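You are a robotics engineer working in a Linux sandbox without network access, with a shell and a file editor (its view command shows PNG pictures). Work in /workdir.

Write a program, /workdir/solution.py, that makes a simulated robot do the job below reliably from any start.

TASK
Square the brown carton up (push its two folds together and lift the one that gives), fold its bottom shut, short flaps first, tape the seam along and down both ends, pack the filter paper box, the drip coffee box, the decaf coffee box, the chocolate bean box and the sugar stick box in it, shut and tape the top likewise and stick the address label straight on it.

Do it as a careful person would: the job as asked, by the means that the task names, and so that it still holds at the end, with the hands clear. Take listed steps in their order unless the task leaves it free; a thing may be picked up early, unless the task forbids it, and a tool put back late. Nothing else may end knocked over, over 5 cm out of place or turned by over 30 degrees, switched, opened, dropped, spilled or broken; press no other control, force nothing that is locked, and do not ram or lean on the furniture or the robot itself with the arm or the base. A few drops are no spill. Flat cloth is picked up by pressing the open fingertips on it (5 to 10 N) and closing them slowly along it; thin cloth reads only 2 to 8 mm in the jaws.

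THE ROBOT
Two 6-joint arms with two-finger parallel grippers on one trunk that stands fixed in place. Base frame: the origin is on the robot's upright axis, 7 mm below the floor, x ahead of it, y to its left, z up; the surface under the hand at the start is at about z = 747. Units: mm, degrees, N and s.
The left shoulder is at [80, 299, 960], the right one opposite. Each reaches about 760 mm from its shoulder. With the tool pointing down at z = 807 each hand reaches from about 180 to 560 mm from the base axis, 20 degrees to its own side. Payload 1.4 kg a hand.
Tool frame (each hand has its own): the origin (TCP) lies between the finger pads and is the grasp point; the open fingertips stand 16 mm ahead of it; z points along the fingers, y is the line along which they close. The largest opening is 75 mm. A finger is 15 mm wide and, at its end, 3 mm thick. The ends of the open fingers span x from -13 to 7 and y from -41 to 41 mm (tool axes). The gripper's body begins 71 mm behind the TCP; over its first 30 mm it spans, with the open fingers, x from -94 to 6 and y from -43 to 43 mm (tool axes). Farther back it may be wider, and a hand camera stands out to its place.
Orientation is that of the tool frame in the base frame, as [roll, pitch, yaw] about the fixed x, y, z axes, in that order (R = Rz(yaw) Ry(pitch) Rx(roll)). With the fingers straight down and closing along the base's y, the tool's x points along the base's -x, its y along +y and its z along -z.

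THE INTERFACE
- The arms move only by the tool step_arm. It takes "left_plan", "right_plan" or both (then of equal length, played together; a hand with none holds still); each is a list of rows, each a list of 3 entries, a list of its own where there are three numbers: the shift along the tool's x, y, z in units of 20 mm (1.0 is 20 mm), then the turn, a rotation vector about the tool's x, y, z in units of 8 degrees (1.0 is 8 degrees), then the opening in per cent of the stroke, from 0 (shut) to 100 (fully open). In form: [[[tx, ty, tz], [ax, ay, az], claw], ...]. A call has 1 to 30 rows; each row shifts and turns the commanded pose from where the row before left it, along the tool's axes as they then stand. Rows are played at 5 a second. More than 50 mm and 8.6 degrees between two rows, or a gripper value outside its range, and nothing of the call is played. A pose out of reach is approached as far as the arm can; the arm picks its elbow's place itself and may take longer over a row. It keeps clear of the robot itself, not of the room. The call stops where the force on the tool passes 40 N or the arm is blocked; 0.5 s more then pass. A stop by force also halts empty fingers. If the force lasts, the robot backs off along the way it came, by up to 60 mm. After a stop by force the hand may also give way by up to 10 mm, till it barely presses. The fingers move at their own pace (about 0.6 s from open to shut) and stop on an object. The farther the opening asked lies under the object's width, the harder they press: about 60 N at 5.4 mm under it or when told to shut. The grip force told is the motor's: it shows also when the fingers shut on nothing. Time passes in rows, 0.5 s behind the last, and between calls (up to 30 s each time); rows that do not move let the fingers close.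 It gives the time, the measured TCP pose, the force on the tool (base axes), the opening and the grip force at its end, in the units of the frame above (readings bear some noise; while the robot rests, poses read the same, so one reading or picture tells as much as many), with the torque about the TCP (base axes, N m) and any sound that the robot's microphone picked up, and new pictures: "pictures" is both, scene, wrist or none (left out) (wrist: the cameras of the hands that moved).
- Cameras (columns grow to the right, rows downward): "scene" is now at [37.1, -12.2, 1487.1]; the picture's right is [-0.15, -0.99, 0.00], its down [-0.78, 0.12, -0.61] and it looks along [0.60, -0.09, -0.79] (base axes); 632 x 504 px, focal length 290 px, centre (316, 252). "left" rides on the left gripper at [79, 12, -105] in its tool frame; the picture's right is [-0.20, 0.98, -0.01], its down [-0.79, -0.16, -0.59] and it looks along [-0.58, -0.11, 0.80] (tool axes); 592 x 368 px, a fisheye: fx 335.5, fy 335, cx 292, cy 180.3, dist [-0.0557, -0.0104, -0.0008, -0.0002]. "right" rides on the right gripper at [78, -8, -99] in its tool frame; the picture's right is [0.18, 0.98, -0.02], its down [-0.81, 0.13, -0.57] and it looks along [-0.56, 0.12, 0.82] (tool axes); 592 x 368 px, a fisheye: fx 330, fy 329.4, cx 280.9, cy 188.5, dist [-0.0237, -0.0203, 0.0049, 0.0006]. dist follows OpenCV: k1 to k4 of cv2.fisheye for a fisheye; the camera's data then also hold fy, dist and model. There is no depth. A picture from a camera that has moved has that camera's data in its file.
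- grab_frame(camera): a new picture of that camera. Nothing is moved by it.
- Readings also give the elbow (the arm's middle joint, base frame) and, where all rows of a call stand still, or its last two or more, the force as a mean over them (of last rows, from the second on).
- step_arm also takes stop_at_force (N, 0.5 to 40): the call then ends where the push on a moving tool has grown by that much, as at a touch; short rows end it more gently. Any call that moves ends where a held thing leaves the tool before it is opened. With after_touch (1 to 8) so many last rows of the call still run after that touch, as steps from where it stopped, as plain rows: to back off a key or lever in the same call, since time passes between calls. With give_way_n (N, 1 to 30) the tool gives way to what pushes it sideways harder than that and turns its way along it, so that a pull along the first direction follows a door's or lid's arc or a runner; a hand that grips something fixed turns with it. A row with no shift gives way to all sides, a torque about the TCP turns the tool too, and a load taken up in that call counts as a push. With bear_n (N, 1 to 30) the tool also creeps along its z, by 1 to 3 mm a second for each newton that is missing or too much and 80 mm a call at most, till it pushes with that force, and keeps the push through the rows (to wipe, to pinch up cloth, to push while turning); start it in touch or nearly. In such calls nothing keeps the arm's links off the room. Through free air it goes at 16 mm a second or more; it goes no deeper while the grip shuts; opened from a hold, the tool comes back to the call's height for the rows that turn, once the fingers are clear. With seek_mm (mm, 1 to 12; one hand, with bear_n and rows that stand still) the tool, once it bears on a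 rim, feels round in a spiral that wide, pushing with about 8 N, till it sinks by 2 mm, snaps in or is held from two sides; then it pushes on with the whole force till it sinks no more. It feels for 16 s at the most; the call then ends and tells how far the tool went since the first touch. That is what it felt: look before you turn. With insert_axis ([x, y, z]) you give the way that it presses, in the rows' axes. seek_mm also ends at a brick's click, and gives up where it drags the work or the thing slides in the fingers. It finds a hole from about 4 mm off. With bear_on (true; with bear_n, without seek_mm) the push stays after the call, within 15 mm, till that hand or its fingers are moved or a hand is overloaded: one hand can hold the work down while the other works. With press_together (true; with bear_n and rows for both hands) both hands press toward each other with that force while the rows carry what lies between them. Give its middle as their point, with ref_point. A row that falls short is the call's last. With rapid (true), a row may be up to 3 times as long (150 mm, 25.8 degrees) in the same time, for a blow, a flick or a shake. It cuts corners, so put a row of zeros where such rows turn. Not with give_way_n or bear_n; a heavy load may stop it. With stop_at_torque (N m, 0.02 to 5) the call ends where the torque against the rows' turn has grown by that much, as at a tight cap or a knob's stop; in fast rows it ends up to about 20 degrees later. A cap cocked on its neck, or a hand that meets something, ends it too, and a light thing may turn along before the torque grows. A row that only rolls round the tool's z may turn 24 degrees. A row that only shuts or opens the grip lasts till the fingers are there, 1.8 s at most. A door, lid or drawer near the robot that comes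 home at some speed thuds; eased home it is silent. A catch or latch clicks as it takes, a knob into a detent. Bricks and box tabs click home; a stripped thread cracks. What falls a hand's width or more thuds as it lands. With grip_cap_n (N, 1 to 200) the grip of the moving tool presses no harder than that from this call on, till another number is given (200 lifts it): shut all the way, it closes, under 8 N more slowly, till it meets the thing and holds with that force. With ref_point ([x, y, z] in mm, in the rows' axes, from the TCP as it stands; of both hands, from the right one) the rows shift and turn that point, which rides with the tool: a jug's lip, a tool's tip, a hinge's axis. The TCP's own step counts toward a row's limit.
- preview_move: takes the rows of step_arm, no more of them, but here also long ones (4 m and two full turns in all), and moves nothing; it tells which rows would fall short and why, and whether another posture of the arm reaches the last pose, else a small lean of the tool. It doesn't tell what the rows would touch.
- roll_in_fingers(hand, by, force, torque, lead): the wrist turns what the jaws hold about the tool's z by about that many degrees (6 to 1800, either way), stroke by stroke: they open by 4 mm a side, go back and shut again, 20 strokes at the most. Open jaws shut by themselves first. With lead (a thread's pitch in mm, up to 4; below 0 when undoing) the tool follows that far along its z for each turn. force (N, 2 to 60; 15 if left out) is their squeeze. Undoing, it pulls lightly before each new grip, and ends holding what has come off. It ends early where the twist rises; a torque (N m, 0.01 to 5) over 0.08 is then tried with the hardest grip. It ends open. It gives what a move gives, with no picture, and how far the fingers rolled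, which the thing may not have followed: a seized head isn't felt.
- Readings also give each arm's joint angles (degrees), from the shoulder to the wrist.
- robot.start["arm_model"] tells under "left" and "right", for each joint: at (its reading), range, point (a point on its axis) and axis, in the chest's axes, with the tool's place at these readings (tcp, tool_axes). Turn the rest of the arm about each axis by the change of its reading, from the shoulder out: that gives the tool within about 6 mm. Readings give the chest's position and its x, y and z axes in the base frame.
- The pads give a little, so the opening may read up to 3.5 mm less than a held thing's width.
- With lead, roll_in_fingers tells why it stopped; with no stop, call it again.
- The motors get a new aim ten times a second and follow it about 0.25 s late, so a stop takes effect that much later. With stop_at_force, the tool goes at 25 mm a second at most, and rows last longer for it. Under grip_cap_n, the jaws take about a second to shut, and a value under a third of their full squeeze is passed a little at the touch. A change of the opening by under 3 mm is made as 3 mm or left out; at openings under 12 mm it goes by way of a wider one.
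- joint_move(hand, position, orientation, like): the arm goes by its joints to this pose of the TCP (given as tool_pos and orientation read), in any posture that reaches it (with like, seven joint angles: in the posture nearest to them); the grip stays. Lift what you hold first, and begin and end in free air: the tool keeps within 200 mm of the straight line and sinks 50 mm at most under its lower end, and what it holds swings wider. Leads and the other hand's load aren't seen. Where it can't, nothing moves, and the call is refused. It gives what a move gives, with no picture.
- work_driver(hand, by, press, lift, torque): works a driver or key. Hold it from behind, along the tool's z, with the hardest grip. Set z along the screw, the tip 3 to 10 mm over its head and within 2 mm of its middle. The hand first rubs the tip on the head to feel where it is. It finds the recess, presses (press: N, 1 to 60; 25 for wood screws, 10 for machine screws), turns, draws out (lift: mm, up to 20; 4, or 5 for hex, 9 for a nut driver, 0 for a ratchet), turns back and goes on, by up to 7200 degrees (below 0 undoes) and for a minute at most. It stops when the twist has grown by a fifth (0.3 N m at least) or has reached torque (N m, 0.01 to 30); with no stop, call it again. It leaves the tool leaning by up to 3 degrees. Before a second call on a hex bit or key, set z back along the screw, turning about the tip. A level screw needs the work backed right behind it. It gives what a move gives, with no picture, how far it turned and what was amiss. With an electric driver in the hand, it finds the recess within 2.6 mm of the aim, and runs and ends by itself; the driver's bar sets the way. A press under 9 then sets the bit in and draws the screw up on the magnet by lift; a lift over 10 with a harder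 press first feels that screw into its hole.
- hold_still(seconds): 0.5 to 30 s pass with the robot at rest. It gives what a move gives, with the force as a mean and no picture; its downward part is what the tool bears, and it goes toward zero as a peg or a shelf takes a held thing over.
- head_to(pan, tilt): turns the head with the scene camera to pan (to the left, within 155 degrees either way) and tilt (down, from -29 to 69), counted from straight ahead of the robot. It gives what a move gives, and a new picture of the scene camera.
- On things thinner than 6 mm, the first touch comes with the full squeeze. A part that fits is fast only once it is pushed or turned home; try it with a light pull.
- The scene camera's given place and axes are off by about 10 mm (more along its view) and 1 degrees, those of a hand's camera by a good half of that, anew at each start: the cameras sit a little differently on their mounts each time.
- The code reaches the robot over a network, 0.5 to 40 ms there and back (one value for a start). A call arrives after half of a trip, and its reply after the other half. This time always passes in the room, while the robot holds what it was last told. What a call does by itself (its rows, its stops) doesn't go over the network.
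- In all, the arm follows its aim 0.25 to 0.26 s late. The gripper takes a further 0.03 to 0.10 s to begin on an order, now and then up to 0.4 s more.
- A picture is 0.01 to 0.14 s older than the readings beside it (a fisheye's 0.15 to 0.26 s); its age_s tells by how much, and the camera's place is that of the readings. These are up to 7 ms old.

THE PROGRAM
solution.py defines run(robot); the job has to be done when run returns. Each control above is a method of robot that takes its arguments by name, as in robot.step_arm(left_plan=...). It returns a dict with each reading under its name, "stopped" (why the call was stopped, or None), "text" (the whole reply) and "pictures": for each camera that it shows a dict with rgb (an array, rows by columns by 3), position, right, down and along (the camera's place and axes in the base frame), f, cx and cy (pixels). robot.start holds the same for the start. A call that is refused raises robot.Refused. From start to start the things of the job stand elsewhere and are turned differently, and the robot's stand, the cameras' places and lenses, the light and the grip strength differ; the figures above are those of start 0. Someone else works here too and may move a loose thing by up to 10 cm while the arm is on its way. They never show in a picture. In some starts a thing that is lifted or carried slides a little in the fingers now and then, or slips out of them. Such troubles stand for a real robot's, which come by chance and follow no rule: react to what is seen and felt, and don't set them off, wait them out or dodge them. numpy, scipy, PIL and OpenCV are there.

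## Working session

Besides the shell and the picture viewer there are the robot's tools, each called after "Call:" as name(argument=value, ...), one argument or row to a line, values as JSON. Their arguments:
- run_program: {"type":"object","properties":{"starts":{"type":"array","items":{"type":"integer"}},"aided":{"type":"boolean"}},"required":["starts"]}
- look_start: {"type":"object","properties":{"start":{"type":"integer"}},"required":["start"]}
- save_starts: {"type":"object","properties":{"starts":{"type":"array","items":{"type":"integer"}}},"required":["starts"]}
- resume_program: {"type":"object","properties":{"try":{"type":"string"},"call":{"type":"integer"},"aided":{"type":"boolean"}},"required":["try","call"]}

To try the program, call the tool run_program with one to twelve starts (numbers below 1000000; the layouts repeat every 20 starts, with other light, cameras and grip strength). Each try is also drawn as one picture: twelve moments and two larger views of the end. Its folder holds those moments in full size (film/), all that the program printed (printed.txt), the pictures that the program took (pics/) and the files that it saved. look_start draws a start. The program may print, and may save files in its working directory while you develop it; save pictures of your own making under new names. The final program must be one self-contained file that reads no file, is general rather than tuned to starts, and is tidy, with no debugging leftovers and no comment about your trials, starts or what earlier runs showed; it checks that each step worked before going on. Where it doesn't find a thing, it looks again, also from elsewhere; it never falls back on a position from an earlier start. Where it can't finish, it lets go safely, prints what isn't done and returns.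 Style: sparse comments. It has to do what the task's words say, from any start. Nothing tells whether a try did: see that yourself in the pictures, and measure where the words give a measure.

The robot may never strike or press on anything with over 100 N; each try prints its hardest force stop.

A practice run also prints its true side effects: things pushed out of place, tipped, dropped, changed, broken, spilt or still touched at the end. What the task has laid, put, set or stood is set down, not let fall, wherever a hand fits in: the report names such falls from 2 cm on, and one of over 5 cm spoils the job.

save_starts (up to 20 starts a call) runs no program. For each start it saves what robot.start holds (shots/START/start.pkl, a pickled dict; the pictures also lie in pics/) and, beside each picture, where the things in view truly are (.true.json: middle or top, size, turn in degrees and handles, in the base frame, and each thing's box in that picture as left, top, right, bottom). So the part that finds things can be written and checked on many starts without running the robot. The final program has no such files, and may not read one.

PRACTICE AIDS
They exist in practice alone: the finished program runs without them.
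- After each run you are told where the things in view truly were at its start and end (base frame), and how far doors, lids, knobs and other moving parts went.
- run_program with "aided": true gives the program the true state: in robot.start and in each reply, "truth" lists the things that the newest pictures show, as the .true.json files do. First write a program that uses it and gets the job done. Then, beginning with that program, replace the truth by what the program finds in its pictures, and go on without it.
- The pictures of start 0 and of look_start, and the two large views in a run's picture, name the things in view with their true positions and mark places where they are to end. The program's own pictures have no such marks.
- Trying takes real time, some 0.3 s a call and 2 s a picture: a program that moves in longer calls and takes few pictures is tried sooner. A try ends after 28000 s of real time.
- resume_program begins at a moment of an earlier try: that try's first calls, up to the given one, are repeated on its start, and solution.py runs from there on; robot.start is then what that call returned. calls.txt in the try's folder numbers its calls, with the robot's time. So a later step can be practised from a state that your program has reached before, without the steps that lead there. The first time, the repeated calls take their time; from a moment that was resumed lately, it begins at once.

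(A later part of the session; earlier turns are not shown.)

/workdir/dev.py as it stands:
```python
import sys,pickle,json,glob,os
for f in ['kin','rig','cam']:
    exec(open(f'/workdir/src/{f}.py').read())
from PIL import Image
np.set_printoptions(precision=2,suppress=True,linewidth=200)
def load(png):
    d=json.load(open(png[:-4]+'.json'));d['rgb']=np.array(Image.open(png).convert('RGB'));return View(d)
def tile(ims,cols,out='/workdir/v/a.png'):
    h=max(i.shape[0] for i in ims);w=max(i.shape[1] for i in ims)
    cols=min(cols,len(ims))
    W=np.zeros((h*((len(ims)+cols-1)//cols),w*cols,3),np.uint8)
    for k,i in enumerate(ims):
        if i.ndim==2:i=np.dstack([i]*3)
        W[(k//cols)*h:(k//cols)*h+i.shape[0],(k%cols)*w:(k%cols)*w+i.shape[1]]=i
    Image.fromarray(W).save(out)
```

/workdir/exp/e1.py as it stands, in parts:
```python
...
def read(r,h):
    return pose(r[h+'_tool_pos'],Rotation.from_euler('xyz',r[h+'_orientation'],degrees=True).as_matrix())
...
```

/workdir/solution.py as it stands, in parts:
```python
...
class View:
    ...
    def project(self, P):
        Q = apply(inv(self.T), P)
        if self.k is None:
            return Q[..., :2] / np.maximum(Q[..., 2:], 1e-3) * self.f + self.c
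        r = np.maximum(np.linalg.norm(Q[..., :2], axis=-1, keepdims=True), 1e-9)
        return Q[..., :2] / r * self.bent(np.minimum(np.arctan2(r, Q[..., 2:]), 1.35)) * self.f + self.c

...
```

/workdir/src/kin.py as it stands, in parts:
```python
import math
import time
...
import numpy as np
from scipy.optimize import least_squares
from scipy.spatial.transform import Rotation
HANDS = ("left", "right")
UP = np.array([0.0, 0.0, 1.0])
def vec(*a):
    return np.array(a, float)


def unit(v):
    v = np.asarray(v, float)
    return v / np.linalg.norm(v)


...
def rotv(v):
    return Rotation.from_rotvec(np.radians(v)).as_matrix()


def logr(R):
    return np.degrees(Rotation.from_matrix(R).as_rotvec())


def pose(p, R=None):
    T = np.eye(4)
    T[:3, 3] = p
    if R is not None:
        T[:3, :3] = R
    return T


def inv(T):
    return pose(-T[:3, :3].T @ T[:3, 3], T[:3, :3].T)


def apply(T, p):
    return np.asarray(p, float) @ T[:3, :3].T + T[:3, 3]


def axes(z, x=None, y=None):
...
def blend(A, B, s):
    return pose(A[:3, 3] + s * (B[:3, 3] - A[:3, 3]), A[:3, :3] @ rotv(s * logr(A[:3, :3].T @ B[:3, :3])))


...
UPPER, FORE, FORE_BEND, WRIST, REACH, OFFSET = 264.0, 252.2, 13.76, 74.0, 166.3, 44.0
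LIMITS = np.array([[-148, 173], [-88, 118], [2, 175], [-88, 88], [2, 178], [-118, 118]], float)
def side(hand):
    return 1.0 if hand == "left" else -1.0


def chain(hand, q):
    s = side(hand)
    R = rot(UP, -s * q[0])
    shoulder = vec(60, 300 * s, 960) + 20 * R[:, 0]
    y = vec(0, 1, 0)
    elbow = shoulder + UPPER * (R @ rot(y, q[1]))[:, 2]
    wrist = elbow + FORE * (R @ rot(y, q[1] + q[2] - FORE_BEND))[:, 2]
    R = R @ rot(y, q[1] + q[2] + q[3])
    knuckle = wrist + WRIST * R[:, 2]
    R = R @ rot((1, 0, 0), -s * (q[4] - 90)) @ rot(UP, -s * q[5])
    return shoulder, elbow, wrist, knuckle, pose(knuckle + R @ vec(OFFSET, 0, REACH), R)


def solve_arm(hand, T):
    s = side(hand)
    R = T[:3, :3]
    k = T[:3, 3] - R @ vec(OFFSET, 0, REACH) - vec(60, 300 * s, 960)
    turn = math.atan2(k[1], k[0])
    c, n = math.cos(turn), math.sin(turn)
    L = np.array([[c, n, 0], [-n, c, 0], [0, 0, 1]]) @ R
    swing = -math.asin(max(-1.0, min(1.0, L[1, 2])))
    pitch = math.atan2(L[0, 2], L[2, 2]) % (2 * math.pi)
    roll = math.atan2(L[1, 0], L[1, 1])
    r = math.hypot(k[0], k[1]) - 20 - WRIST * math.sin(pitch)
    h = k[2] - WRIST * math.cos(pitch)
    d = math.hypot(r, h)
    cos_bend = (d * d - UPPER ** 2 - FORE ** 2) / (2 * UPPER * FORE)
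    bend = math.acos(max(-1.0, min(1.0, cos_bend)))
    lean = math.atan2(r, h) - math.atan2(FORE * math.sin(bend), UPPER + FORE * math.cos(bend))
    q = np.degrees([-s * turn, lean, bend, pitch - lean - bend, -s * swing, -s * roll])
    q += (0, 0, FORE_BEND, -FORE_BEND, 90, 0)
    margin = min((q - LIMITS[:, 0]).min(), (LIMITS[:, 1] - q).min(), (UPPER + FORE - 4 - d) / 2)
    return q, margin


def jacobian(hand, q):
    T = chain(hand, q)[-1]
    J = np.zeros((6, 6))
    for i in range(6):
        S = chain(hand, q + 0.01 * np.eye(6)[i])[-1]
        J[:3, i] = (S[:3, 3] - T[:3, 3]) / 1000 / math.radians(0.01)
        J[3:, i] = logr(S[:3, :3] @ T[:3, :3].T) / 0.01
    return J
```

```bash
cd /workdir; python3 - <<'EOF'
s=open('src/kin.py').read()
a=s.index('def chain(');b=s.index('def solve_arm');c=s.index('def jacobian')
chain='''def rx(deg):
    c, s = math.cos(math.radians(deg)), math.sin(math.radians(deg))
    return np.array([[1, 0, 0], [0, c, -s], [0, s, c]])


def ry(deg):
    c, s = math.cos(math.radians(deg)), math.sin(math.radians(deg))
    return np.array([[c, 0, s], [0, 1, 0], [-s, 0, c]])


def rz(deg):
    c, s = math.cos(math.radians(deg)), math.sin(math.radians(deg))
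    return np.array([[c, -s, 0], [s, c, 0], [0, 0, 1]])


def chain(hand, q):
    """Shoulder, elbow, wrist, knuckle and tool pose at these joint angles."""
    s = side(hand)
    R = rz(-s * q[0])
    shoulder = vec(60, 300 * s, 960) + 20 * R[:, 0]
    elbow = shoulder + UPPER * (R @ ry(q[1]))[:, 2]
    wrist = elbow + FORE * (R @ ry(q[1] + q[2] - FORE_BEND))[:, 2]
    R = R @ ry(q[1] + q[2] + q[3])
    knuckle = wrist + WRIST * R[:, 2]
    R = R @ rx(-s * (q[4] - 90)) @ rz(-s * q[5])
    return shoulder, elbow, wrist, knuckle, pose(knuckle + R @ vec(OFFSET, 0, REACH), R)


'''
jac='''def jacobian(hand, q):
    s = side(hand)
    shoulder, elbow, wrist, knuckle, T = chain(hand, q)
    R = rz(-s * q[0]) @ ry(q[1] + q[2] + q[3])
    spin = np.array([-s * UP, R[:, 1], R[:, 1], R[:, 1], -s * R[:, 0], -s * T[:3, 2]])
    points = np.array([vec(60, 300 * s, 960), shoulder, elbow, wrist, knuckle, knuckle])
    return np.vstack([np.cross(spin, T[:3, 3] - points).T / 1000, spin.T])
'''
open('src/kin.py','w').write(s[:a]+chain+s[b:c]+jac)
EOF
cp src/rig.py exp/rig_old.py
cat > src/rig.py <<'EOF'


class Trouble(Exception):
    pass


def reading(reply, hand):
    R = Rotation.from_euler("xyz", reply[hand + "_orientation"], degrees=True).as_matrix()
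    return pose(reply[hand + "_tool_pos"], R)


def gap(A, B):
    return np.linalg.norm(B[:3, 3] - A[:3, 3]), np.linalg.norm(logr(A[:3, :3].T @ B[:3, :3]))


def nudge(a):
    return pose(a[:3], rotv(a[3:6]))


DOWN = axes((0, 0, -1), x=(-1, 0, 0))
STIFFNESS = np.radians([80.0, 80.0, 80.0, 10.0, 10.0, 10.0])
FRICTION = vec(0.33, 0.85, 0.6, 0.55, 0.55, 0.6)
SAG = vec(0, 0.1, 0.02, 0.35, 0.4, 0.3)
BACKLASH = vec(0.17, 0.04, 0, 0.04, 0.07, 0.05)
STROKE = 75.0


def droop(hand, q):
    weight = vec(0, 0, -10)
    lever = chain(hand, q)[-1][:3, :3] @ vec(-0.035, 0, -0.1)
    return SAG * (jacobian(hand, q).T @ np.r_[weight, np.cross(lever, weight)])


class Arm:
    """One arm: its calibration, and what it was last told."""

    def __init__(self, hand, reply):
        self.hand = hand
        self.zero = np.zeros(6)
        self.mount = inv(reading(reply, hand)) @ View(reply["pictures"][hand]).T
        self.sent = reading(reply, hand)
        self.q = solve_arm(hand, self.sent)[0]
        self.heading = np.zeros(6)
        self.trim = np.zeros(6)
        self.push = np.zeros(6)
        self.width = min(STROKE, reply[hand + "_opening"])

    def true_pose(self, q):
        return chain(self.hand, q + self.zero + droop(self.hand, q) - BACKLASH * self.heading)[-1]

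    @property
    def aim(self):
        return chain(self.hand, self.q + self.zero + droop(self.hand, self.q))[-1]

    def motor_angles(self, T):
        q, margin = solve_arm(self.hand, T)
        if margin < -0.5:
            raise Trouble("the %s hand cannot reach %s" % (self.hand, T[:3, 3].round()))
        return q - self.zero - droop(self.hand, q)

    def rows(self, T, width, push):
        """Rows toward true pose T, led so as to beat the joints' friction and to push as asked."""
        q = self.motor_angles(T)
        self.heading = np.clip(self.heading + 5 * (q - self.q), -1, 1)
        self.trim *= np.exp(-np.abs(q - self.q) / 3)
        self.q, self.width, self.push = q, width, push
        lead = (FRICTION + BACKLASH) * self.heading + self.trim + jacobian(self.hand, q).T @ push / STIFFNESS
        q = np.clip(q + lead, LIMITS[:, 0] + 0.3, LIMITS[:, 1] - 0.3)
        q[2] = max(q[2], FORE_BEND + 8)
        return chain(self.hand, q)[-1]


class Rig:
    def __init__(self, robot):
        self.robot = robot
        self.last = robot.start
        self.arms = {h: Arm(h, robot.start) for h in HANDS}
        self.head = np.eye(4)

    def call(self, name, **kw):
        reply = getattr(self.robot, name)(**kw)
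        if "left_tool_pos" in reply:
            self.last = reply
        return reply

    def joints(self, hand):
        return solve_arm(hand, reading(self.last, hand))[0]

    def at(self, hand):
        return self.arms[hand].true_pose(self.joints(hand))

    def aim(self, hand):
        return self.arms[hand].aim

    def opening(self, hand):
        return self.last[hand + "_opening"]

    def play(self, paths, **kw):
        """paths: for each hand a list of (true pose, opening in mm, wrench), all of one length."""
        goals = {h: [(self.arms[h].rows(*step), step[1]) for step in path] for h, path in paths.items()}
        marks = {h: [(self.arms[h].sent, None)] for h in paths}
        for i in range(len(next(iter(paths.values())))):
            spans = [gap(marks[h][-1][0], goals[h][i][0]) for h in paths]
            n = max(1, math.ceil(max(max(d / 49, a / 8.4) for d, a in spans)))
            for h in paths:
                A, (B, width) = marks[h][-1][0], goals[h][i]
                marks[h] += [(blend(A, B, (k + 1) / n), width) for k in range(n)]
        total = len(next(iter(marks.values()))) - 1
        size = math.ceil(total / math.ceil(total / 30))
        for first in range(0, total, size):
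            plans = {}
            for h in paths:
                part = marks[h][first:first + size + 1]
                steps = [(inv(A) @ B, width) for (A, _), (B, width) in zip(part, part[1:])]
                plans[h + "_plan"] = [[(D[:3, 3] / 20).tolist(), (logr(D[:3, :3]) / 8).tolist(),
                                       float(np.clip(100 * width / STROKE, 0, 100))] for D, width in steps]
                self.arms[h].sent = part[-1][0]
            reply = self.call("step_arm", **plans, **kw)
            if reply["stopped"]:
                for h in paths:
                    self.resync(h)
                return False
        return True

    def resync(self, hand):
        arm = self.arms[hand]
        arm.sent, arm.q = reading(self.last, hand), self.joints(hand)
        arm.trim, arm.push = np.zeros(6), np.zeros(6)

    def leg(self, hand, A, B, speed, joints):
        d, a = gap(A, B)
        n = max(1, math.ceil(max(5 * d / speed, a / min(7.5, max(2.5, speed / 12)))))
        if not joints:
            return n, lambda s: blend(A, B, s)
        qa, qb = solve_arm(hand, A)[0], solve_arm(hand, B)[0]
        return math.ceil(1.1 * n), lambda s: chain(hand, qa + s * (qb - qa))[-1]

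    def move(self, goals, speed=150, joints=False, dwell=0, **kw):
        """goals: for each hand a list of Goal; the hands pass their goals together."""
        goals = {h: [g if isinstance(g, Goal) else Goal(g) for g in (G if isinstance(G, list) else [G])]
                 for h, G in goals.items()}
        now = {h: (self.aim(h), self.arms[h].width, self.arms[h].push) for h in goals}
        paths = {h: [] for h in goals}
        for i in range(max(map(len, goals.values()))):
            stage = {h: G[min(i, len(G) - 1)] for h, G in goals.items()}
            pace = min([g.speed for g in stage.values() if g.speed] or [speed])
            for h, g in stage.items():
                self.arms[h].motor_angles(g.T)
            legs = {h: self.leg(h, now[h][0], g.T, pace, joints) for h, g in stage.items()}
            n = max([k for k, _ in legs.values()]
                    + [math.ceil(np.linalg.norm((g.push - now[h][2])[:3]) / 4) for h, g in stage.items()])
            for h, g in stage.items():
                _, width, push = now[h]
                width = width if g.width is None else g.width
                paths[h] += [(legs[h][1](s), width, push + s * (g.push - push)) for s in np.arange(1, n + 1) / n]
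                now[h] = (g.T, width, g.push)
        for h, path in paths.items():
            path += path[-1:] * dwell
            for T, _, _ in path:
                if solve_arm(h, T)[1] < -0.5:
                    raise Trouble("the %s hand cannot pass %s" % (h, T[:3, 3].round()))
        return self.play(paths, **kw)

    def go(self, hand, T, width=None, push=None, **kw):
        return self.move({hand: Goal(T, width, push)}, **kw)

    def grip(self, hand, width, **kw):
        arm = self.arms[hand]
        return self.play({hand: [(arm.aim, width, arm.push)] * 4}, **kw)

    def settle(self, *hands, within=1.2, tries=3):
        for _ in range(tries):
            off = [h for h in hands if gap(self.at(h), self.aim(h))[0] > within]
            if not off:
                break
            for h in off:
                arm = self.arms[h]
                error = arm.q + BACKLASH * arm.heading - self.joints(h)
                far = np.abs(error) > 0.1
                flip = far & (np.sign(error) * arm.heading < 0.9)
                arm.trim = np.clip(np.where(flip, 0, arm.trim + 0.8 * error * far), -2, 2)
                arm.heading = np.where(far, np.sign(error), arm.heading)
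            self.play({h: [(self.aim(h), self.arms[h].width, self.arms[h].push)] for h in off})

    def look(self, camera):
        view = View(self.call("grab_frame", camera=camera)["pictures"][camera])
        view.camera = camera
        if camera == "scene":
            view.given = view.T
            view.T = view.T @ self.head
        else:
            view.q, view.heading = self.joints(camera), self.arms[camera].heading.copy()
            view.T = self.at(camera) @ self.arms[camera].mount
        view.hands = {h: (solve_arm(h, self.at(h))[0], self.opening(h)) for h in HANDS}
        return view


class Goal:
    def __init__(self, T, width=None, push=None, speed=None):
        self.T, self.width, self.speed = T, width, speed
        self.push = np.zeros(6)
        if push is not None:
            self.push[:len(push)] = push
EOF
cat > src/calib.py <<'EOF'


SURVEY = [(-6, 10, 98, 74, 62, -47), (3, -15, 111, 70, 89, -76), (10, 38, 70, 80, 88, -90), (38, 30, 84, 60, 115, -40),
          (30, 4, 125, 23, 68, -38), (29, 24, 98, 36, 112, 16), (43, 42, 57, 72, 101, 66), (44, 32, 82, 47, 98, 94),
          (18, 10, 92, 66, 66, 60), (13, -5, 108, 68, 105, 73), (12, -4, 130, 24, 95, 2)]
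PARK = (-35, 8, 100, 68, 90, 0)
FINGERTIPS = np.array([[-4.5, -38.7, 16], [-4.5, 38.7, 16]])


def find_fingertips(views, mount):
    """Pixels of the two open fingertips: what stays dark in all of a hand's pictures."""
    mean = cv2.resize(np.mean([v.rgb.mean(2) for v in views], 0), None, fx=4, fy=4, interpolation=cv2.INTER_CUBIC)
    eye = copy.copy(views[0])
    eye.T = mount
    found = []
    for tip in FINGERTIPS:
        end, root = (eye.project([tip, tip + (0, 0, -22)]) + 0.5) * 4 - 0.5
        way = unit(end - root)
        x0, y0 = np.maximum(end - 200, 0).astype(int)
        patch = mean[y0:y0 + 400, x0:x0 + 400]
        rows, cols = np.indices(patch.shape)
        grid = np.dstack([cols + x0, rows + y0])
        near = np.linalg.norm(grid - root, axis=2) < 70
        dark = np.percentile(patch[near], 15)
        for reach in (140, 24):
            around = (np.linalg.norm(grid - end - way * reach, axis=2) < reach * 0.7)
            level = (dark + np.median(patch[around])) / 2
            labels = cv2.connectedComponents(cv2.morphologyEx((patch < level).astype(np.uint8), cv2.MORPH_OPEN,
                                                              np.ones((7, 7), np.uint8)))[1]
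            inside = labels[near & (labels > 0)]
            if not len(inside):
                return None
            finger = grid[labels == np.bincount(inside).argmax()]
            along = finger @ way
            end = finger[along > along.max() - 8].mean(0) + 3.5 * way
            dark = np.median(patch[np.linalg.norm(grid - end + way * 36, axis=2) < 8])
        found.append((end + 0.5) / 4 - 0.5)
    return np.array(found)


def feature_tracks(views):
    sift = cv2.SIFT_create(1500, contrastThreshold=0.015)
    masks = {"scene": None}
    for h in HANDS:
        stack = np.array([cv2.GaussianBlur(v.rgb, (0, 0), 2) for v in views if v.camera == h], np.float32)
        change = stack.std(0).max(2)
        masks[h] = cv2.erode((change > 0.4 * np.median(change)).astype(np.uint8), np.ones((9, 9), np.uint8))
    found = []
    for v in views:
        points, marks = sift.detectAndCompute(cv2.cvtColor(v.rgb, cv2.COLOR_RGB2GRAY), masks[v.camera])
        rays = v.rays(np.array([p.pt for p in points]) - 0.25) @ v.T[:3, :3]
        found.append((rays, np.sqrt(marks / marks.sum(1, keepdims=True))))
    parent = {}

    def root(a):
        while parent.setdefault(a, a) != a:
            a = parent[a]
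        return a

    for i, (rays_i, marks_i) in enumerate(found):
        for j, (rays_j, marks_j) in enumerate(found[:i]):
            likeness = marks_i @ marks_j.T
            b = likeness.argmax(1)
            best = np.partition(likeness, -2, axis=1)[:, -2:]
            a = np.flatnonzero((likeness.argmax(0)[b] == np.arange(len(b))) & (1 - best[:, 1] < 0.6 * (1 - best[:, 0])))
            if len(a) < 10:
                continue
            p, q = rays_i[a], rays_j[b[a]]
            fits = cv2.findEssentialMat(p[:, :2] / p[:, 2:], q[:, :2] / q[:, 2:], np.eye(3), cv2.RANSAC, 0.995, 0.003, 200)[1]
            if fits is not None and np.count_nonzero(fits) >= 10:
                for k in a[fits[:, 0] > 0]:
                    parent[root((i, k))] = root((j, b[k]))
    groups = {}
    for key in list(parent):
        groups.setdefault(root(key), []).append(key)
    groups = [g for g in groups.values() if len(g) >= 3 and len({v for v, _ in g}) == len(g)]
    if len(groups) < 40:
        raise Trouble("the cameras see too little to be calibrated")
    seen = [(k, v, found[v][0][i]) for k, g in enumerate(groups) for v, i in g]
    return [np.array(column) for column in zip(*seen)]


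def summed(index, values, n):
    out = np.zeros((n,) + values.shape[1:])
    np.add.at(out, index, values)
    return out


def bundle_adjust(tracks, poses, extra, spread):
    """Parameters x of poses(x) that make the tracked rays meet; extra(x) adds residuals."""
    k, v, ray = tracks
    x = np.zeros(len(spread))
    nv, n = len(poses(x)), k.max() + 1
    slack = np.zeros((nv, 6))
    prior = np.r_[spread, np.tile([0.4, 0.4, 0.4, 0.08, 0.08, 0.08], nv)] ** 2
    across = np.cross([0, 1, 0], ray)
    across /= np.linalg.norm(across, axis=1, keepdims=True)
    basis = 320 * np.stack([across, np.cross(ray, across)], 1)

    def cameras(x):
        return np.array([pose(T[:3, 3] + a[:3], rotv(a[3:]) @ T[:3, :3]) for T, a in zip(poses(x), slack)])

    T = cameras(x)
    d, o = np.einsum("nij,nj->ni", T[v, :3, :3], ray), T[v, :3, 3]
    M = np.eye(3) - d[:, :, None] * d[:, None, :]
    X = np.linalg.solve(summed(k, M + 1e-4 * np.eye(3), n),
                        summed(k, np.einsum("nij,nj->ni", M, o) + 1e-4 * (o + 600 * d), n)[..., None])[..., 0]
    for step, scale in enumerate((40, 30, 30, 20, 15, 10, 8, 6, 4, 3, 2, 2, 1.5, 1, 1, 0.7, 0.7, 0.7, 0.7, 0.7)):
        T, more = cameras(x), extra(x)
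        if step % 5 == 0:
            G, E = np.zeros((6 * nv, len(x))), np.zeros((len(more), len(prior)))
            for i, small in enumerate(1e-3 * np.diag(spread)):
                S = cameras(x + small)
                G[:, i] = np.c_[S[:, :3, 3] - T[:, :3, 3], logr(S[:, :3, :3] @ T[:, :3, :3].mT)].ravel() / small[i]
                E[:, i] = (extra(x + small) - more) / small[i]
            G = np.c_[G, np.eye(6 * nv)]
        far = np.linalg.norm(X[k] - T[v, :3, 3], axis=1)
        d = (X[k] - T[v, :3, 3]) / far[:, None]
        B = basis @ T[v, :3, :3].mT
        r = np.einsum("nij,nj->ni", B, d)
        miss = np.linalg.norm(r, axis=1)
        w = (np.einsum("nij,nj,ni->n", T[v, :3, :3], ray, d) > 0) / (1 + (miss / scale) ** 2) / max(0.5, scale / 2) ** 2
        JX = B @ (np.eye(3) - d[:, :, None] * d[:, None, :]) / far[:, None, None]
        JC = np.concatenate([-JX, np.radians(np.cross(B, d[:, None, :]))], 2)
        wX, wC = w[:, None, None] * JX.mT, w[:, None, None] * JC.mT
        A = np.linalg.inv(summed(k, wX @ JX, n) + np.eye(3) / 200 ** 2)
        gX = summed(k, wX @ r[..., None], n)
        W = np.zeros((n, nv, 6, 3))
        W[k, v] = wC @ JX
        W = W.reshape(n, 6 * nv, 3)
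        H = block_diag(*summed(v, wC @ JC, nv)) - np.hstack(W @ A) @ np.hstack(W).T
        g = summed(v, wC @ r[..., None], nv).ravel() - (W @ A @ gX).sum(0).ravel()
        wE = E.T / (1 + (more / (3 * scale)) ** 2)
        change = -np.linalg.solve(G.T @ H @ G + wE @ E + np.diag(1 / prior),
                                  G.T @ g + wE @ more + np.r_[x, slack.ravel()] / prior)
        x += change[:len(x)]
        slack += change[len(x):].reshape(nv, 6)
        X -= (A @ (gX + W.mT @ (G @ change)[:, None]))[..., 0]
    return x, cameras(x), X[np.bincount(k, miss < 1, n) >= 4], np.median(miss)


def fit_calibration(rig, views):
    mounts = {h: rig.arms[h].mount for h in HANDS}
    own = {h: [v for v in views if v.camera == h] for h in HANDS}
    tips = {h: find_fingertips(own[h], mounts[h]) for h in HANDS}
    part = {"left": slice(6, 18), "right": slice(18, 30)}
    bent = [v.camera != "scene" and v.q + droop(v.camera, v.q) - BACKLASH * v.heading for v in views]

    def poses(x):
        return [v.given @ nudge(x) if v.camera == "scene" else
                chain(v.camera, q + x[part[v.camera]][6:])[-1] @ mounts[v.camera] @ nudge(x[part[v.camera]])
                for v, q in zip(views, bent)]

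    def fingertips(x):
        out = [np.zeros(1)]
        for h in HANDS:
            if tips[h] is not None:
                eye = copy.copy(own[h][0])
                eye.T = mounts[h] @ nudge(x[part[h]])
                out.append((eye.project(FINGERTIPS) - tips[h]).ravel())
        return np.concatenate(out)

    spread = np.array([6, 6, 10, 0.7, 0.7, 0.7] + [4, 4, 7, 0.7, 0.7, 0.7, 1, 1, 1, 2, 2, 2] * 2)
    x, cameras, points, miss = bundle_adjust(feature_tracks(views), poses, fingertips, spread)
    if miss > 1.0:
        raise Trouble("the cameras' pictures do not agree")
    for h in HANDS:
        rig.arms[h].mount = mounts[h] @ nudge(x[part[h]])
        rig.arms[h].zero = x[part[h]][6:]
    for v, T in zip(views, cameras):
        v.T = T
    rig.head = inv(views[-1].given) @ views[-1].T
    note("calibration", x, "miss", miss, "tips", fingertips(x), len(points))
    return points


def survey(rig):
    """Pictures from many postures, for calibrating the joints' zeros and the cameras' mounts."""
    for h in HANDS:
        rig.go(h, chain(h, vec(*PARK))[-1], STROKE, joints=True, speed=200)
    views = []
    for pan, tilt in ((25, 45), (-25, 45), (0, 56)):
        rig.call("head_to", pan=pan, tilt=tilt)
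        views.append(rig.look("scene"))
    for h in HANDS:
        for q in SURVEY:
            rig.go(h, chain(h, vec(*q))[-1], joints=True, speed=200, dwell=2)
            views.insert(0, rig.look(h))
        rig.go(h, chain(h, vec(*PARK))[-1], joints=True, speed=200)
    return views
EOF
sed -i 's/^import math/import copy\nimport math/; s/^from scipy.optimize/from scipy.linalg import block_diag\nfrom scipy.optimize/' src/kin.py
python3 - <<'EOF'
s=open('/workdir/dev.py').read()
s=s.replace("['kin','rig','cam']","open('/workdir/src/ORDER').read().split()")+"\ndef note(*a): print(*a)\n"
open('/workdir/dev.py','w').write(s)
EOF
echo "kin cam rig calib" > src/ORDER
cat > mk.sh <<'EOF'
#!/bin/bash
cd /workdir; cat $(for f in $(cat src/ORDER); do echo src/$f.py; done) exp/common.py exp/$1.py > solution.py; python3 -m py_compile solution.py; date
EOF
cat > exp/common.py <<'EOF'

import os, sys, json, pickle, re, atexit
np.set_printoptions(precision=1,suppress=True,linewidth=200)
START=int(re.search(r'start(\d+)',os.getcwd()).group(1)) if 'start' in os.getcwd() else -1
LOG=open('log.txt','w')
def note(*a):
    print(*a,file=LOG,flush=True)
KNOWN={}
def truth(r):
    T={t['name']:t for t in r.get('truth',[])}
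    KNOWN.update(T)
    return T
def cstate(r):
    T=truth(r);s=''
    if 'brown carton' in T: c=T['brown carton'];s+='C%s y%g t%g '%(np.array(c['centre']).astype(int),c['yaw'],c['tilt'])
    for n,t in sorted(T.items()):
        if 'now' in t and abs(t['now'])>0.5: s+=''.join(w[0] for w in n.split()[2:])+'=%.0f '%t['now']
    return s
def show(R,tag,hands=HANDS):
    r=R.last
    s='%s t=%.0f '%(tag,r['time_s'])
    for h in ([hands] if isinstance(hands,str) else hands):
        s+='%s%s e%s F%s o%.0f '%(h[0],R.at(h)[:3,3].round().astype(int),(R.at(h)[:3,3]-R.aim(h)[:3,3]).round().astype(int),np.array(r[h+'_force']).round().astype(int),r[h+'_opening'])
    known=('time_s','left','right','chest','head pan')
    extra=[l for l in r['text'].split('\n') if not l.startswith(known) and 'mean' not in l]
    note(re.sub(r'\[ +','[',re.sub(r' +',' ',s)),cstate(r),extra or '')
def save_views(views,name):
    pickle.dump([v.__dict__ for v in views],open(name,'wb'))
def calibrated(robot):
    R=Rig(robot);truth(robot.start)
    f='/workdir/cal/%d.pkl'%START
    if os.path.exists(f):
        d=pickle.load(open(f,'rb'));R.head=d['head']
        for h in HANDS: R.arms[h].zero,R.arms[h].mount=d[h]
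        for h in HANDS: R.go(h, chain(h, vec(*PARK))[-1], STROKE, joints=True, speed=200)
        truth(R.call('head_to',pan=0,tilt=56))
    else:
        views=survey(R);truth(R.last)
        save_views(views,'/workdir/cal/%d_views.pkl'%START)
        t=time.time();fit_calibration(R,views);note('cpu',time.time()-t)
        pickle.dump({'head':R.head,**{h:(R.arms[h].zero,R.arms[h].mount) for h in HANDS}},open(f,'wb'))
    truth(R.call('grab_frame',camera='scene'))
    return R
EOF
mkdir -p cal
cat > exp/e5.py <<'EOF'
def run(robot):
    R=calibrated(robot)
    for c in ('scene','left','right'):
        for t in json.load(open(f'/workdir/shots/{START}/pics/000_{c}.true.json'))['things']: KNOWN.setdefault(t['name'],t)
    z0=KNOWN['sugar stick box']['foot_top_z'][0]
    c=KNOWN['brown carton inside'];C=pose((c['top'][0],c['top'][1],z0),rz(c['yaw']+90))@pose((44.5,-75,0))
    for h in HANDS:
        for Rt in (rz(-side(h)*30)@ry(-10)@DOWN,rz(-side(h)*100)@ry(-20)@DOWN):
            try:
                T=pose(apply(C,(0,-60,0))+(0,0,12),Rt)@pose((0,0,-16))
                R.go(h,pose((0,0,100))@T,0,joints=True);show(R,'high',h)
                R.go(h,pose((0,0,15))@T);show(R,'low',h)
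                R.settle(h);show(R,'settled',h)
                R.go(h,T,push=(0,0,-6),speed=40,dwell=2);show(R,'press',h)
                R.go(h,T,push=(0,0,-15),speed=40,dwell=2);show(R,'press',h)
                R.go(h,pose((0,0,100))@T);show(R,'up',h)
            except Trouble as e: note(e)
        R.go(h, chain(h, vec(*PARK))[-1], STROKE, joints=True, speed=200)
EOF
python3 -c "
from dev import *
print(np.__version__,cv2.__version__)
for q in SURVEY+[PARK]: print(chain('right',vec(*q))[-1][:3,3].round())
"; ./mk.sh e5
```

```text
2.3.5 4.12.0
[ 343. -280.  967.]
[ 311. -327. 1013.]
[ 461. -268.  910.]
[ 426. -136.  929.]
[343. -94. 889.]
[ 448. -144.  891.]
[397.  25. 932.]
[399.  55. 909.]
[ 352.  -97. 1017.]
[ 328. -241.  982.]
[ 373. -247.  898.]
[ 290. -461.  960.]
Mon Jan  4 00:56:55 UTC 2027
```

Call:
run_program(
  starts=[0,3,12,18],
  aided=true,
)

```text
start 0: the program ran to its end; ended at 122 s after 81 calls; force stops 0; side effects: none; picture: runs/007_start0/film.png
truly, at the start (base frame, mm): brown carton middle [436.0, 54.0, 748.0], turned -94.0 degrees; filter paper box middle [618.0, 102.0, 761.0], turned 123.0 degrees; brown carton inside top [392.0, 57.0, 825.0], turned -94.0 degrees; drip coffee box middle [556.0, 224.0, 767.0], turned -10.0 degrees; decaf coffee box middle [620.0, 367.0, 767.0], turned 90.0 degrees; chocolate bean box middle [439.0, 298.0, 764.0], turned 178.0 degrees; sugar stick box middle [324.0, 360.0, 762.0], turned 8.0 degrees; address label middle [374.0, -428.0, 822.0], turned -94.0 degrees; brown carton back bottom flap middle [338.0, -90.0, 758.0], turned to 0.0 degrees (shut 90.0, open 0.0); brown carton front bottom flap middle [348.0, 60.0, 748.0], turned to 0.0 degrees (shut 90.0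, open 0.0); brown carton back wall middle [427.0, -95.0, 758.0], turned to 178.0 degrees (shut 90.0, open 0.0); brown carton left bottom flap middle [354.0, 95.0, 755.0], turned to 0.0 degrees (shut 90.0, open 0.0); brown carton left wall middle [439.0, 89.0, 755.0], turned to 2.0 degrees (shut 90.0, open 0.0); brown carton back top flap middle [516.0, -101.0, 758.0], turned to 0.0 degrees (shut 90.0, open 0.0); brown carton front top flap middle [525.0, 49.0, 748.0], turned to 0.0 degrees (shut 90.0, open 0.0); brown carton left top flap middle [523.0, 84.0, 755.0], turned to 0.0 degrees (shut 90.0, open 0.0)
truly, at the end (base frame, mm): brown carton middle [434.0, 51.0, 748.0], turned -95.0 degrees; filter paper box middle [618.0, 102.0, 761.0], turned 123.0 degrees; brown carton inside top [389.0, 55.0, 825.0], turned -95.0 degrees; drip coffee box middle [556.0, 224.0, 767.0], turned -10.0 degrees; decaf coffee box middle [620.0, 367.0, 767.0], turned 90.0 degrees; chocolate bean box middle [439.0, 298.0, 764.0], turned 178.0 degrees; sugar stick box middle [324.0, 360.0, 762.0], turned 8.0 degrees; address label middle [374.0, -428.0, 822.0], turned -94.0 degrees; label feeder middle [407.0, -430.0, 784.0], turned -94.0 degrees; red tape gun middle [468.0, -283.0, 776.0], turned 6.0 degrees; slate coaster middle [440.0, 673.0, 751.0], turned 35.0 degrees; roast sample tin middle [350.0, -766.0, 778.0], turned -94.0 degrees; brown carton right bottom flap middle [332.0, -125.0, 751.0], turned to 0.0 degrees (shut 90.0, open 0.0); brown carton right wall middle [416.0, -134.0, 751.0], turned to 2.0 degrees (shut 90.0, open 0.0); size sign middle [588.0, 686.0, 782.0], turned -40.0 degrees; brown carton left bottom flap middle [352.0, 94.0, 755.0], turned to 0.0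 degrees (shut 90.0, open 0.0)
truly, parts that move: brown carton back bottom flap turns from 90 (shut) to 0 (open) degrees: 0 at the start, 0 to 0 on the way, 0 at the end; brown carton front bottom flap turns from 90 (shut) to 0 (open) degrees: 0 at the start, 0 to 0 on the way, 0 at the end; brown carton back wall turns from 90 (shut) to 0 (open) degrees: 178 at the start, 178 to 178 on the way, 178 at the end; brown carton left bottom flap turns from 90 (shut) to 0 (open) degrees: 0 at the start, 0 to 0 on the way, 0 at the end; brown carton left wall turns from 90 (shut) to 0 (open) degrees: 2 at the start, 2 to 2 on the way, 2 at the end; brown carton back top flap turns from 90 (shut) to 0 (open) degrees: 0 at the start, 0 to 0 on the way, 0 at the end; brown carton front top flap turns from 90 (shut) to 0 (open) degrees: 0 at the start, 0 to 0 on the way, 0 at the end; brown carton left top flap turns from 90 (shut) to 0 (open) degrees: 0 at the start, 0 to 0 on the way, 0 at the end

start 3: the program ran to its end; ended at 106 s after 72 calls; force stops 0; side effects: none; picture: runs/007_start3/film.png
truly, at the start (base frame, mm): filter paper box middle [716.0, 393.0, 748.0], turned -115.0 degrees; brown carton inside top [426.0, 255.0, 812.0], turned -113.0 degrees; drip coffee box middle [608.0, 492.0, 754.0], turned 43.0 degrees; decaf coffee box middle [312.0, 315.0, 754.0], turned -84.0 degrees; chocolate bean box middle [344.0, 473.0, 751.0], turned 62.0 degrees; sugar stick box middle [660.0, 116.0, 749.0], turned 47.0 degrees; address label middle [539.0, -366.0, 809.0], turned -76.0 degrees; brown carton left bottom flap middle [403.0, 303.0, 742.0], turned to 0.0 degrees (shut 90.0, open 0.0); brown carton front bottom flap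 middle [386.0, 272.0, 735.0], turned to 0.0 degrees (shut 90.0, open 0.0); red tape gun middle [467.0, -182.0, 763.0], turned -4.0 degrees; label feeder middle [571.0, -358.0, 771.0], turned -76.0 degrees; brown carton back bottom flap middle [326.0, 135.0, 744.0], turned to 0.0 degrees (shut 90.0, open 0.0); brown carton left wall middle [481.0, 269.0, 742.0], turned to 2.0 degrees (shut 90.0, open 0.0); brown carton right bottom flap middle [316.0, 101.0, 738.0], turned to -0.0 degrees (shut 90.0, open 0.0); brown carton back wall middle [408.0, 99.0, 744.0], turned to 178.0 degrees (shut 90.0, open 0.0); brown carton right wall middle [394.0, 67.0, 738.0], turned to 2.0 degrees (shut 90.0, open 0.0)
truly, at the end (base frame, mm): brown carton middle [466.0, 237.0, 735.0], turned -114.0 degrees; filter paper box middle [716.0, 393.0, 748.0], turned -115.0 degrees; brown carton inside top [425.0, 256.0, 812.0], turned -114.0 degrees; drip coffee box middle [608.0, 492.0, 754.0], turned 43.0 degrees; decaf coffee box middle [312.0, 315.0, 754.0], turned -85.0 degrees; chocolate bean box middle [344.0, 473.0, 751.0], turned 62.0 degrees; sugar stick box middle [660.0, 116.0, 749.0], turned 47.0 degrees; address label middle [539.0, -366.0, 809.0], turned -76.0 degrees; brown carton left bottom flap middle [403.0, 304.0, 742.0], turned to 0.0 degrees (shut 90.0, open 0.0); brown carton front bottom flap middle [385.0, 274.0, 735.0], turned to 0.0 degrees (shut 90.0, open 0.0); label feeder middle [571.0, -358.0, 771.0], turned -76.0 degrees; roast sample tin middle [475.0, -684.0, 765.0], turned -87.0 degrees; brown carton left wall middle [481.0, 269.0, 742.0], turned to 2.0 degrees (shut 90.0, open 0.0); red tape gun middle [467.0, -182.0, 763.0], turned -4.0 degrees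; brown carton back bottom flap middle [324.0, 137.0, 744.0], turned to 0.0 degrees (shut 90.0, open 0.0); roast sample tin middle [479.0, -759.0, 765.0], turned -87.0 degrees
truly, parts that move: brown carton left bottom flap turns from 90 (shut) to 0 (open) degrees: 0 at the start, 0 to 0 on the way, 0 at the end; brown carton front bottom flap turns from 90 (shut) to 0 (open) degrees: 0 at the start, 0 to 0 on the way, 0 at the end; brown carton back bottom flap turns from 90 (shut) to 0 (open) degrees: 0 at the start, 0 to 0 on the way, 0 at the end; brown carton left wall turns from 90 (shut) to 0 (open) degrees: 2 at the start, 2 to 2 on the way, 2 at the end; brown carton right bottom flap turns from 90 (shut) to 0 (open) degrees: -0 at the start, -0 to -0 on the way, 0 at the end; brown carton back wall turns from 90 (shut) to 0 (open) degrees: 178 at the start, 178 to 178 on the way, 178 at the end; brown carton right wall turns from 90 (shut) to 0 (open) degrees: 2 at the start, 2 to 2 on the way, 2 at the end; brown carton left top flap turns from 90 (shut) to 0 (open) degrees: 0 at the start, 0 to 0 on the way, 0 at the end

start 12: the program ran to its end; ended at 130 s after 86 calls; force stops 0; side effects: none; picture: runs/007_start12/film.png
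truly, at the start (base frame, mm): brown carton middle [280.0, 79.0, 743.0], turned -79.0 degrees; filter paper box middle [360.0, 432.0, 756.0], turned 28.0 degrees; brown carton inside top [236.0, 70.0, 820.0], turned -79.0 degrees; drip coffee box middle [377.0, 313.0, 762.0], turned -94.0 degrees; decaf coffee box middle [479.0, 166.0, 762.0], turned 111.0 degrees; chocolate bean box middle [286.0, 245.0, 759.0], turned -6.0 degrees; sugar stick box middle [581.0, 259.0, 757.0], turned -60.0 degrees; address label middle [305.0, -480.0, 817.0], turned -111.0 degrees; brown carton back wall middle [310.0, -68.0, 753.0], turned to 178.0 degrees (shut 90.0, open 0.0); brown carton back bottom flap middle [223.0, -86.0, 753.0], turned to 0.0 degrees (shut 90.0, open 0.0); brown carton back top flap middle [397.0, -51.0, 753.0], turned to 0.0 degrees (shut 90.0, open 0.0); brown carton front bottom flap middle [193.0, 61.0, 743.0], turned to 0.0 degrees (shut 90.0, open 0.0); brown carton left top flap middle [356.0, 130.0, 750.0], turned to 0.0 degrees (shut 90.0, open 0.0); brown carton left wall middle [273.0, 113.0, 750.0], turned to 2.0 degrees (shut 90.0, open 0.0); brown carton left bottom flap middle [190.0, 96.0, 750.0], turned to 0.0 degrees (shut 90.0, open 0.0); brown carton front top flap middle [367.0, 96.0, 743.0], turned to 0.0 degrees (shut 90.0, open 0.0)
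truly, at the end (base frame, mm): brown carton middle [280.0, 83.0, 743.0], turned -81.0 degrees; filter paper box middle [360.0, 432.0, 756.0], turned 28.0 degrees; brown carton inside top [236.0, 76.0, 820.0], turned -81.0 degrees; drip coffee box middle [377.0, 313.0, 762.0], turned -94.0 degrees; decaf coffee box middle [479.0, 166.0, 762.0], turned 111.0 degrees; chocolate bean box middle [286.0, 245.0, 759.0], turned -6.0 degrees; sugar stick box middle [581.0, 259.0, 757.0], turned -60.0 degrees; address label middle [305.0, -480.0, 817.0], turned -111.0 degrees; label feeder middle [336.0, -492.0, 779.0], turned -111.0 degrees; red tape gun middle [381.0, -294.0, 771.0], turned -15.0 degrees; slate coaster middle [361.0, 719.0, 746.0], turned -28.0 degrees; roast sample tin middle [292.0, -781.0, 773.0], turned -94.0 degrees; brown carton left top flap middle [358.0, 132.0, 750.0], turned to 0.1 degrees (shut 90.0, open 0.0); brown carton left wall middle [274.0, 118.0, 750.0], turned to 2.0 degrees (shut 90.0, open 0.0); brown carton right bottom flap middle [226.0, -113.0, 746.0], turned to 0.0 degrees (shut 90.0, open 0.0); size sign middle [544.0, 737.0, 777.0], turned -112.0 degrees
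truly, parts that move: brown carton back wall turns from 90 (shut) to 0 (open) degrees: 178 at the start, 178 to 178 on the way, 178 at the end; brown carton back bottom flap turns from 90 (shut) to 0 (open) degrees: 0 at the start, 0 to 0 on the way, 0 at the end; brown carton back top flap turns from 90 (shut) to 0 (open) degrees: 0 at the start, 0 to 0 on the way, 0 at the end; brown carton front bottom flap turns from 90 (shut) to 0 (open) degrees: 0 at the start, 0 to 0 on the way, 0 at the end; brown carton left top flap turns from 90 (shut) to 0 (open) degrees: 0 at the start, 0 to 0.1 on the way, 0.1 at the end; brown carton left wall turns from 90 (shut) to 0 (open) degrees: 2 at the start, 2 to 2 on the way, 2 at the end; brown carton left bottom flap turns from 90 (shut) to 0 (open) degrees: 0 at the start, 0 to 0.1 on the way, 0.1 at the end; brown carton front top flap turns from 90 (shut) to 0 (open) degrees: 0 at the start, 0 to 0 on the way, 0 at the end

start 18: the program ran to its end; ended at 134 s after 88 calls; force stops 0; side effects: none; picture: runs/007_start18/film.png
truly, at the start (base frame, mm): brown carton middle [433.0, 101.0, 735.0], turned -99.0 degrees; filter paper box middle [270.0, 292.0, 747.0], turned -4.0 degrees; brown carton inside top [389.0, 108.0, 812.0], turned -99.0 degrees; drip coffee box middle [602.0, 326.0, 753.0], turned -34.0 degrees; decaf coffee box middle [404.0, 416.0, 753.0], turned -22.0 degrees; chocolate bean box middle [243.0, 152.0, 750.0], turned -4.0 degrees; sugar stick box middle [464.0, 303.0, 748.0], turned 2.0 degrees; address label middle [332.0, -408.0, 808.0], turned -88.0 degrees; brown carton back bottom flap middle [322.0, -33.0, 744.0], turned to 0.0 degrees (shut 90.0, open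 0.0); brown carton back wall middle [409.0, -47.0, 744.0], turned to 178.0 degrees (shut 90.0, open 0.0); brown carton front bottom flap middle [345.0, 115.0, 735.0], turned to 0.0 degrees (shut 90.0, open 0.0); brown carton left bottom flap middle [355.0, 149.0, 741.0], turned to 0.0 degrees (shut 90.0, open 0.0); brown carton left wall middle [439.0, 136.0, 741.0], turned to 2.0 degrees (shut 90.0, open 0.0); brown carton back top flap middle [497.0, -61.0, 744.0], turned to 0.0 degrees (shut 90.0, open 0.0); red tape gun middle [346.0, -264.0, 762.0], turned 20.0 degrees; brown carton left top flap middle [523.0, 122.0, 741.0], turned to 0.0 degrees (shut 90.0, open 0.0)
truly, at the end (base frame, mm): brown carton middle [435.0, 94.0, 738.0], turned -104.0 degrees; filter paper box middle [270.0, 292.0, 747.0], turned -4.0 degrees; brown carton inside top [391.0, 103.0, 815.0], turned -104.0 degrees; drip coffee box middle [602.0, 326.0, 753.0], turned -34.0 degrees; decaf coffee box middle [404.0, 416.0, 753.0], turned -22.0 degrees; chocolate bean box middle [243.0, 152.0, 750.0], turned -4.0 degrees; sugar stick box middle [464.0, 303.0, 748.0], turned 2.0 degrees; address label middle [332.0, -408.0, 808.0], turned -88.0 degrees; label feeder middle [365.0, -407.0, 771.0], turned -88.0 degrees; red tape gun middle [346.0, -264.0, 762.0], turned 20.0 degrees; roast sample tin middle [332.0, -721.0, 764.0], turned -90.0 degrees; riser knob middle [422.0, -716.0, 742.0], turned -90.0 degrees; size sign middle [477.0, 723.0, 768.0], turned -44.0 degrees; riser post middle [507.0, -723.0, 795.0], turned -90.0 degrees; slate coaster middle [295.0, 764.0, 737.0], turned 31.0 degrees; brown carton left bottom flap middle [360.0, 148.0, 746.0], turned to 0.0 degrees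 (shut 90.0, open 0.0)
truly, parts that move: brown carton back bottom flap turns from 90 (shut) to 0 (open) degrees: 0 at the start, 0 to 0 on the way, 0 at the end; brown carton back wall turns from 90 (shut) to 0 (open) degrees: 178 at the start, 178 to 178 on the way, 178 at the end; brown carton front bottom flap turns from 90 (shut) to 0 (open) degrees: 0 at the start, 0 to 0 on the way, 0 at the end; brown carton left bottom flap turns from 90 (shut) to 0 (open) degrees: 0 at the start, 0 to 0 on the way, 0 at the end; brown carton left wall turns from 90 (shut) to 0 (open) degrees: 2 at the start, 2 to 2 on the way, 2 at the end; brown carton back top flap turns from 90 (shut) to 0 (open) degrees: 0 at the start, 0 to 0 on the way, 0 at the end; brown carton left top flap turns from 90 (shut) to 0 (open) degrees: 0 at the start, 0 to 0 on the way, 0 at the end; brown carton front top flap turns from 90 (shut) to 0 (open) degrees: 0 at the start, 0 to 0 on the way, 0 at the end
```

```bash
cd /workdir; for D in $(ls -d runs/* | tail -4); do echo $D; grep -v "^up\|^high" $D/log.txt | sed 's/ C\[.*//' | cut -c1-250; done
```

```text
runs/007_start0
calibration [ 2.4  1.1  6.9 -1.6 -1.2 -0.   1.5 -7.5 -1.7  0.5  0.3  0.5 -0.5  1.  -0.2  2.5  0.5 -5.   0.   0.7 -7.9 -0.5  0.5  0.3  1.2  1.  -0.6  1.   0.8 -1.1] miss 0.2725484536523541 tips [ 0.   7.2 15.5 -0.6 17.2  0.4 17.6 -7.8 15.6] 448
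cpu 14.550989151000977
the left hand cannot reach [425. -79. 875.]
low t=84 l[424 -80 792] e[-4 -4 3] F[1 -1 2] o0 
settled t=86 l[427 -74 787] e[-1 1 -2] F[-1 0 -1] o0 
press t=88 l[420 -68 768] e[-7 7 -6] F[1 -2 7] o0 
press t=89 l[419 -67 765] e[-8 8 -9] F[-1 0 15] o0 
low t=100 r[420 -78 789] e[-4 4 -1] F[1 0 1] o0 
settled t=103 r[427 -82 791] e[2 0 1] F[-1 0 -1] o0 
press t=104 r[417 -86 768] e[-7 -3 -7] F[0 1 7] o0 
press t=106 r[417 -86 766] e[-8 -4 -9] F[2 0 16] o0 
low t=111 r[426 -87 788] e[-2 0 -1] F[-1 0 1] o0 
settled t=113 r[429 -86 790] e[2 1 1] F[-2 0 0] o0 
press t=115 r[420 -92 768] e[-8 -6 -6] F[-1 1 6] o0 
press t=116 r[419 -93 767] e[-9 -7 -7] F[0 2 16] o0 
runs/007_start12
calibration [  4.8   1.    1.    0.4  -0.4  -0.1  -3.3  -0.    0.9   0.5   0.4   0.1  -0.5   0.4  -0.3   0.6   1.2  -1.5   2.8   6.7 -13.4  -0.1  -0.4   0.2   1.4   0.3  -0.6  -1.4   1.5   2.9] miss 0.2572250600875176 tips [ 0.   6.6 15.8 -1.8 17.9  
cpu 14.586249589920044
low t=85 l[299 -53 787] e[-4 -1 2] F[1 -1 2] o0 
settled t=87 l[303 -52 785] e[0 1 0] F[-1 2 0] o0 
press t=88 l[301 -47 768] e[-2 6 -2] F[-2 0 9] o0 
press t=90 l[300 -46 766] e[-3 7 -3] F[-2 0 17] o0 
low t=95 l[305 -45 786] e[-1 4 2] F[0 0 1] o0 
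settled t=97 l[308 -51 787] e[1 -2 3] F[2 -2 -2] o0 
press t=99 l[302 -43 768] e[-5 6 -1] F[-1 1 9] o0 
press t=100 l[301 -42 767] e[-5 7 -2] F[-1 1 16] o0 
low t=111 r[301 -54 783] e[-2 2 -2] F[-1 0 1] o0 
settled t=113 r[303 -54 786] e[-1 1 1] F[0 0 1] o0 
press t=115 r[298 -58 767] e[-5 -3 -3] F[0 -1 5] o0 
press t=116 r[297 -59 766] e[-6 -4 -4] F[0 0 16] o0 
low t=121 r[306 -60 783] e[0 -1 -1] F[0 0 1] o0 
settled t=121 r[306 -60 783] e[0 -1 -1] F[0 0 1] o0 
press t=123 r[300 -67 767] e[-6 -7 -2] F[-2 -2 8] o0 
press t=124 r[300 -67 766] e[-6 -8 -3] F[-1 -1 17] o0 
runs/007_start18
calibration [  0.2  11.3  15.3  -0.5  -0.6   0.4  -4.6   4.8  -6.7  -0.2  -0.4  -0.4   0.9   0.3   0.2   1.    0.3   1.4   0.7  -4.1 -11.3   0.2  -0.4   0.1  -1.2   0.4   0.3   3.2  -0.8   0.4] miss 0.2753068926439619 tips [ 0.   3.9 13.2 -3.9 14.6  
cpu 13.196261644363403
low t=86 l[408 -35 776] e[-2 -4 1] F[0 0 0] o0 
settled t=88 l[412 -31 777] e[2 0 1] F[2 -2 -1] o0 
press t=89 l[405 -24 757] e[-4 7 -4] F[-1 1 7] o0 
press t=91 l[405 -24 755] e[-5 7 -6] F[-2 1 14] o0 
low t=96 l[411 -24 771] e[-2 3 -4] F[0 0 1] o0 
settled t=98 l[413 -26 774] e[0 1 -1] F[0 0 1] o0 
press t=100 l[405 -19 757] e[-8 8 -3] F[-1 1 7] o0 
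press t=101 l[405 -18 755] e[-8 9 -5] F[1 0 19] o0 
low t=113 r[405 -31 772] e[-4 2 -3] F[-1 -1 1] o0 
settled t=115 r[408 -37 773] e[-1 -2 -2] F[0 0 0] o0 
press t=116 r[402 -40 757] e[-7 -6 -4] F[-1 -1 8] o0 
press t=118 r[401 -39 755] e[-9 -5 -6] F[0 0 15] o0 
low t=124 r[411 -40 774] e[-2 -2 -1] F[0 1 0] o0 
settled t=125 r[413 -39 775] e[1 -1 0] F[1 1 -1] o0 
press t=126 r[406 -44 757] e[-7 -6 -3] F[-1 -1 9] o0 
press t=128 r[404 -44 755] e[-9 -6 -5] F[0 -1 14] o0 
runs/007_start3
calibration [-4.  -1.3  0.7 -1.3  0.6  2.1 -1.1  1.7 19.   0.7  0.1  0.5  2.1  0.2 -0.2 -3.8  0.  -1.5  5.4 -3.8  3.   0.2  0.5 -0.3 -1.6  0.7 -0.4  1.3  1.7  0.4] miss 0.2804653118431224 tips [ 0.   4.3 22.7 -7.2 21.   5.5 16.6 -3.8 17.4] 517
cpu 16.18087363243103
low t=83 l[409 113 777] e[-3 -1 0] F[-2 0 1] o0 
settled t=86 l[412 114 777] e[0 -1 0] F[1 1 -1] o0 
press t=87 l[407 116 757] e[-5 2 -5] F[-1 0 9] o0 
press t=88 l[407 117 756] e[-5 2 -5] F[1 0 16] o0 
low t=94 l[413 120 775] e[-2 1 -1] F[0 0 0] o0 
settled t=95 l[416 119 776] e[0 1 0] F[-1 1 1] o0 
press t=97 l[409 121 757] e[-7 2 -4] F[0 1 10] o0 
press t=98 l[408 122 757] e[-7 3 -4] F[0 1 17] o0 
the right hand cannot reach [412. 112. 862.]
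the right hand cannot reach [415. 108. 861.]
```

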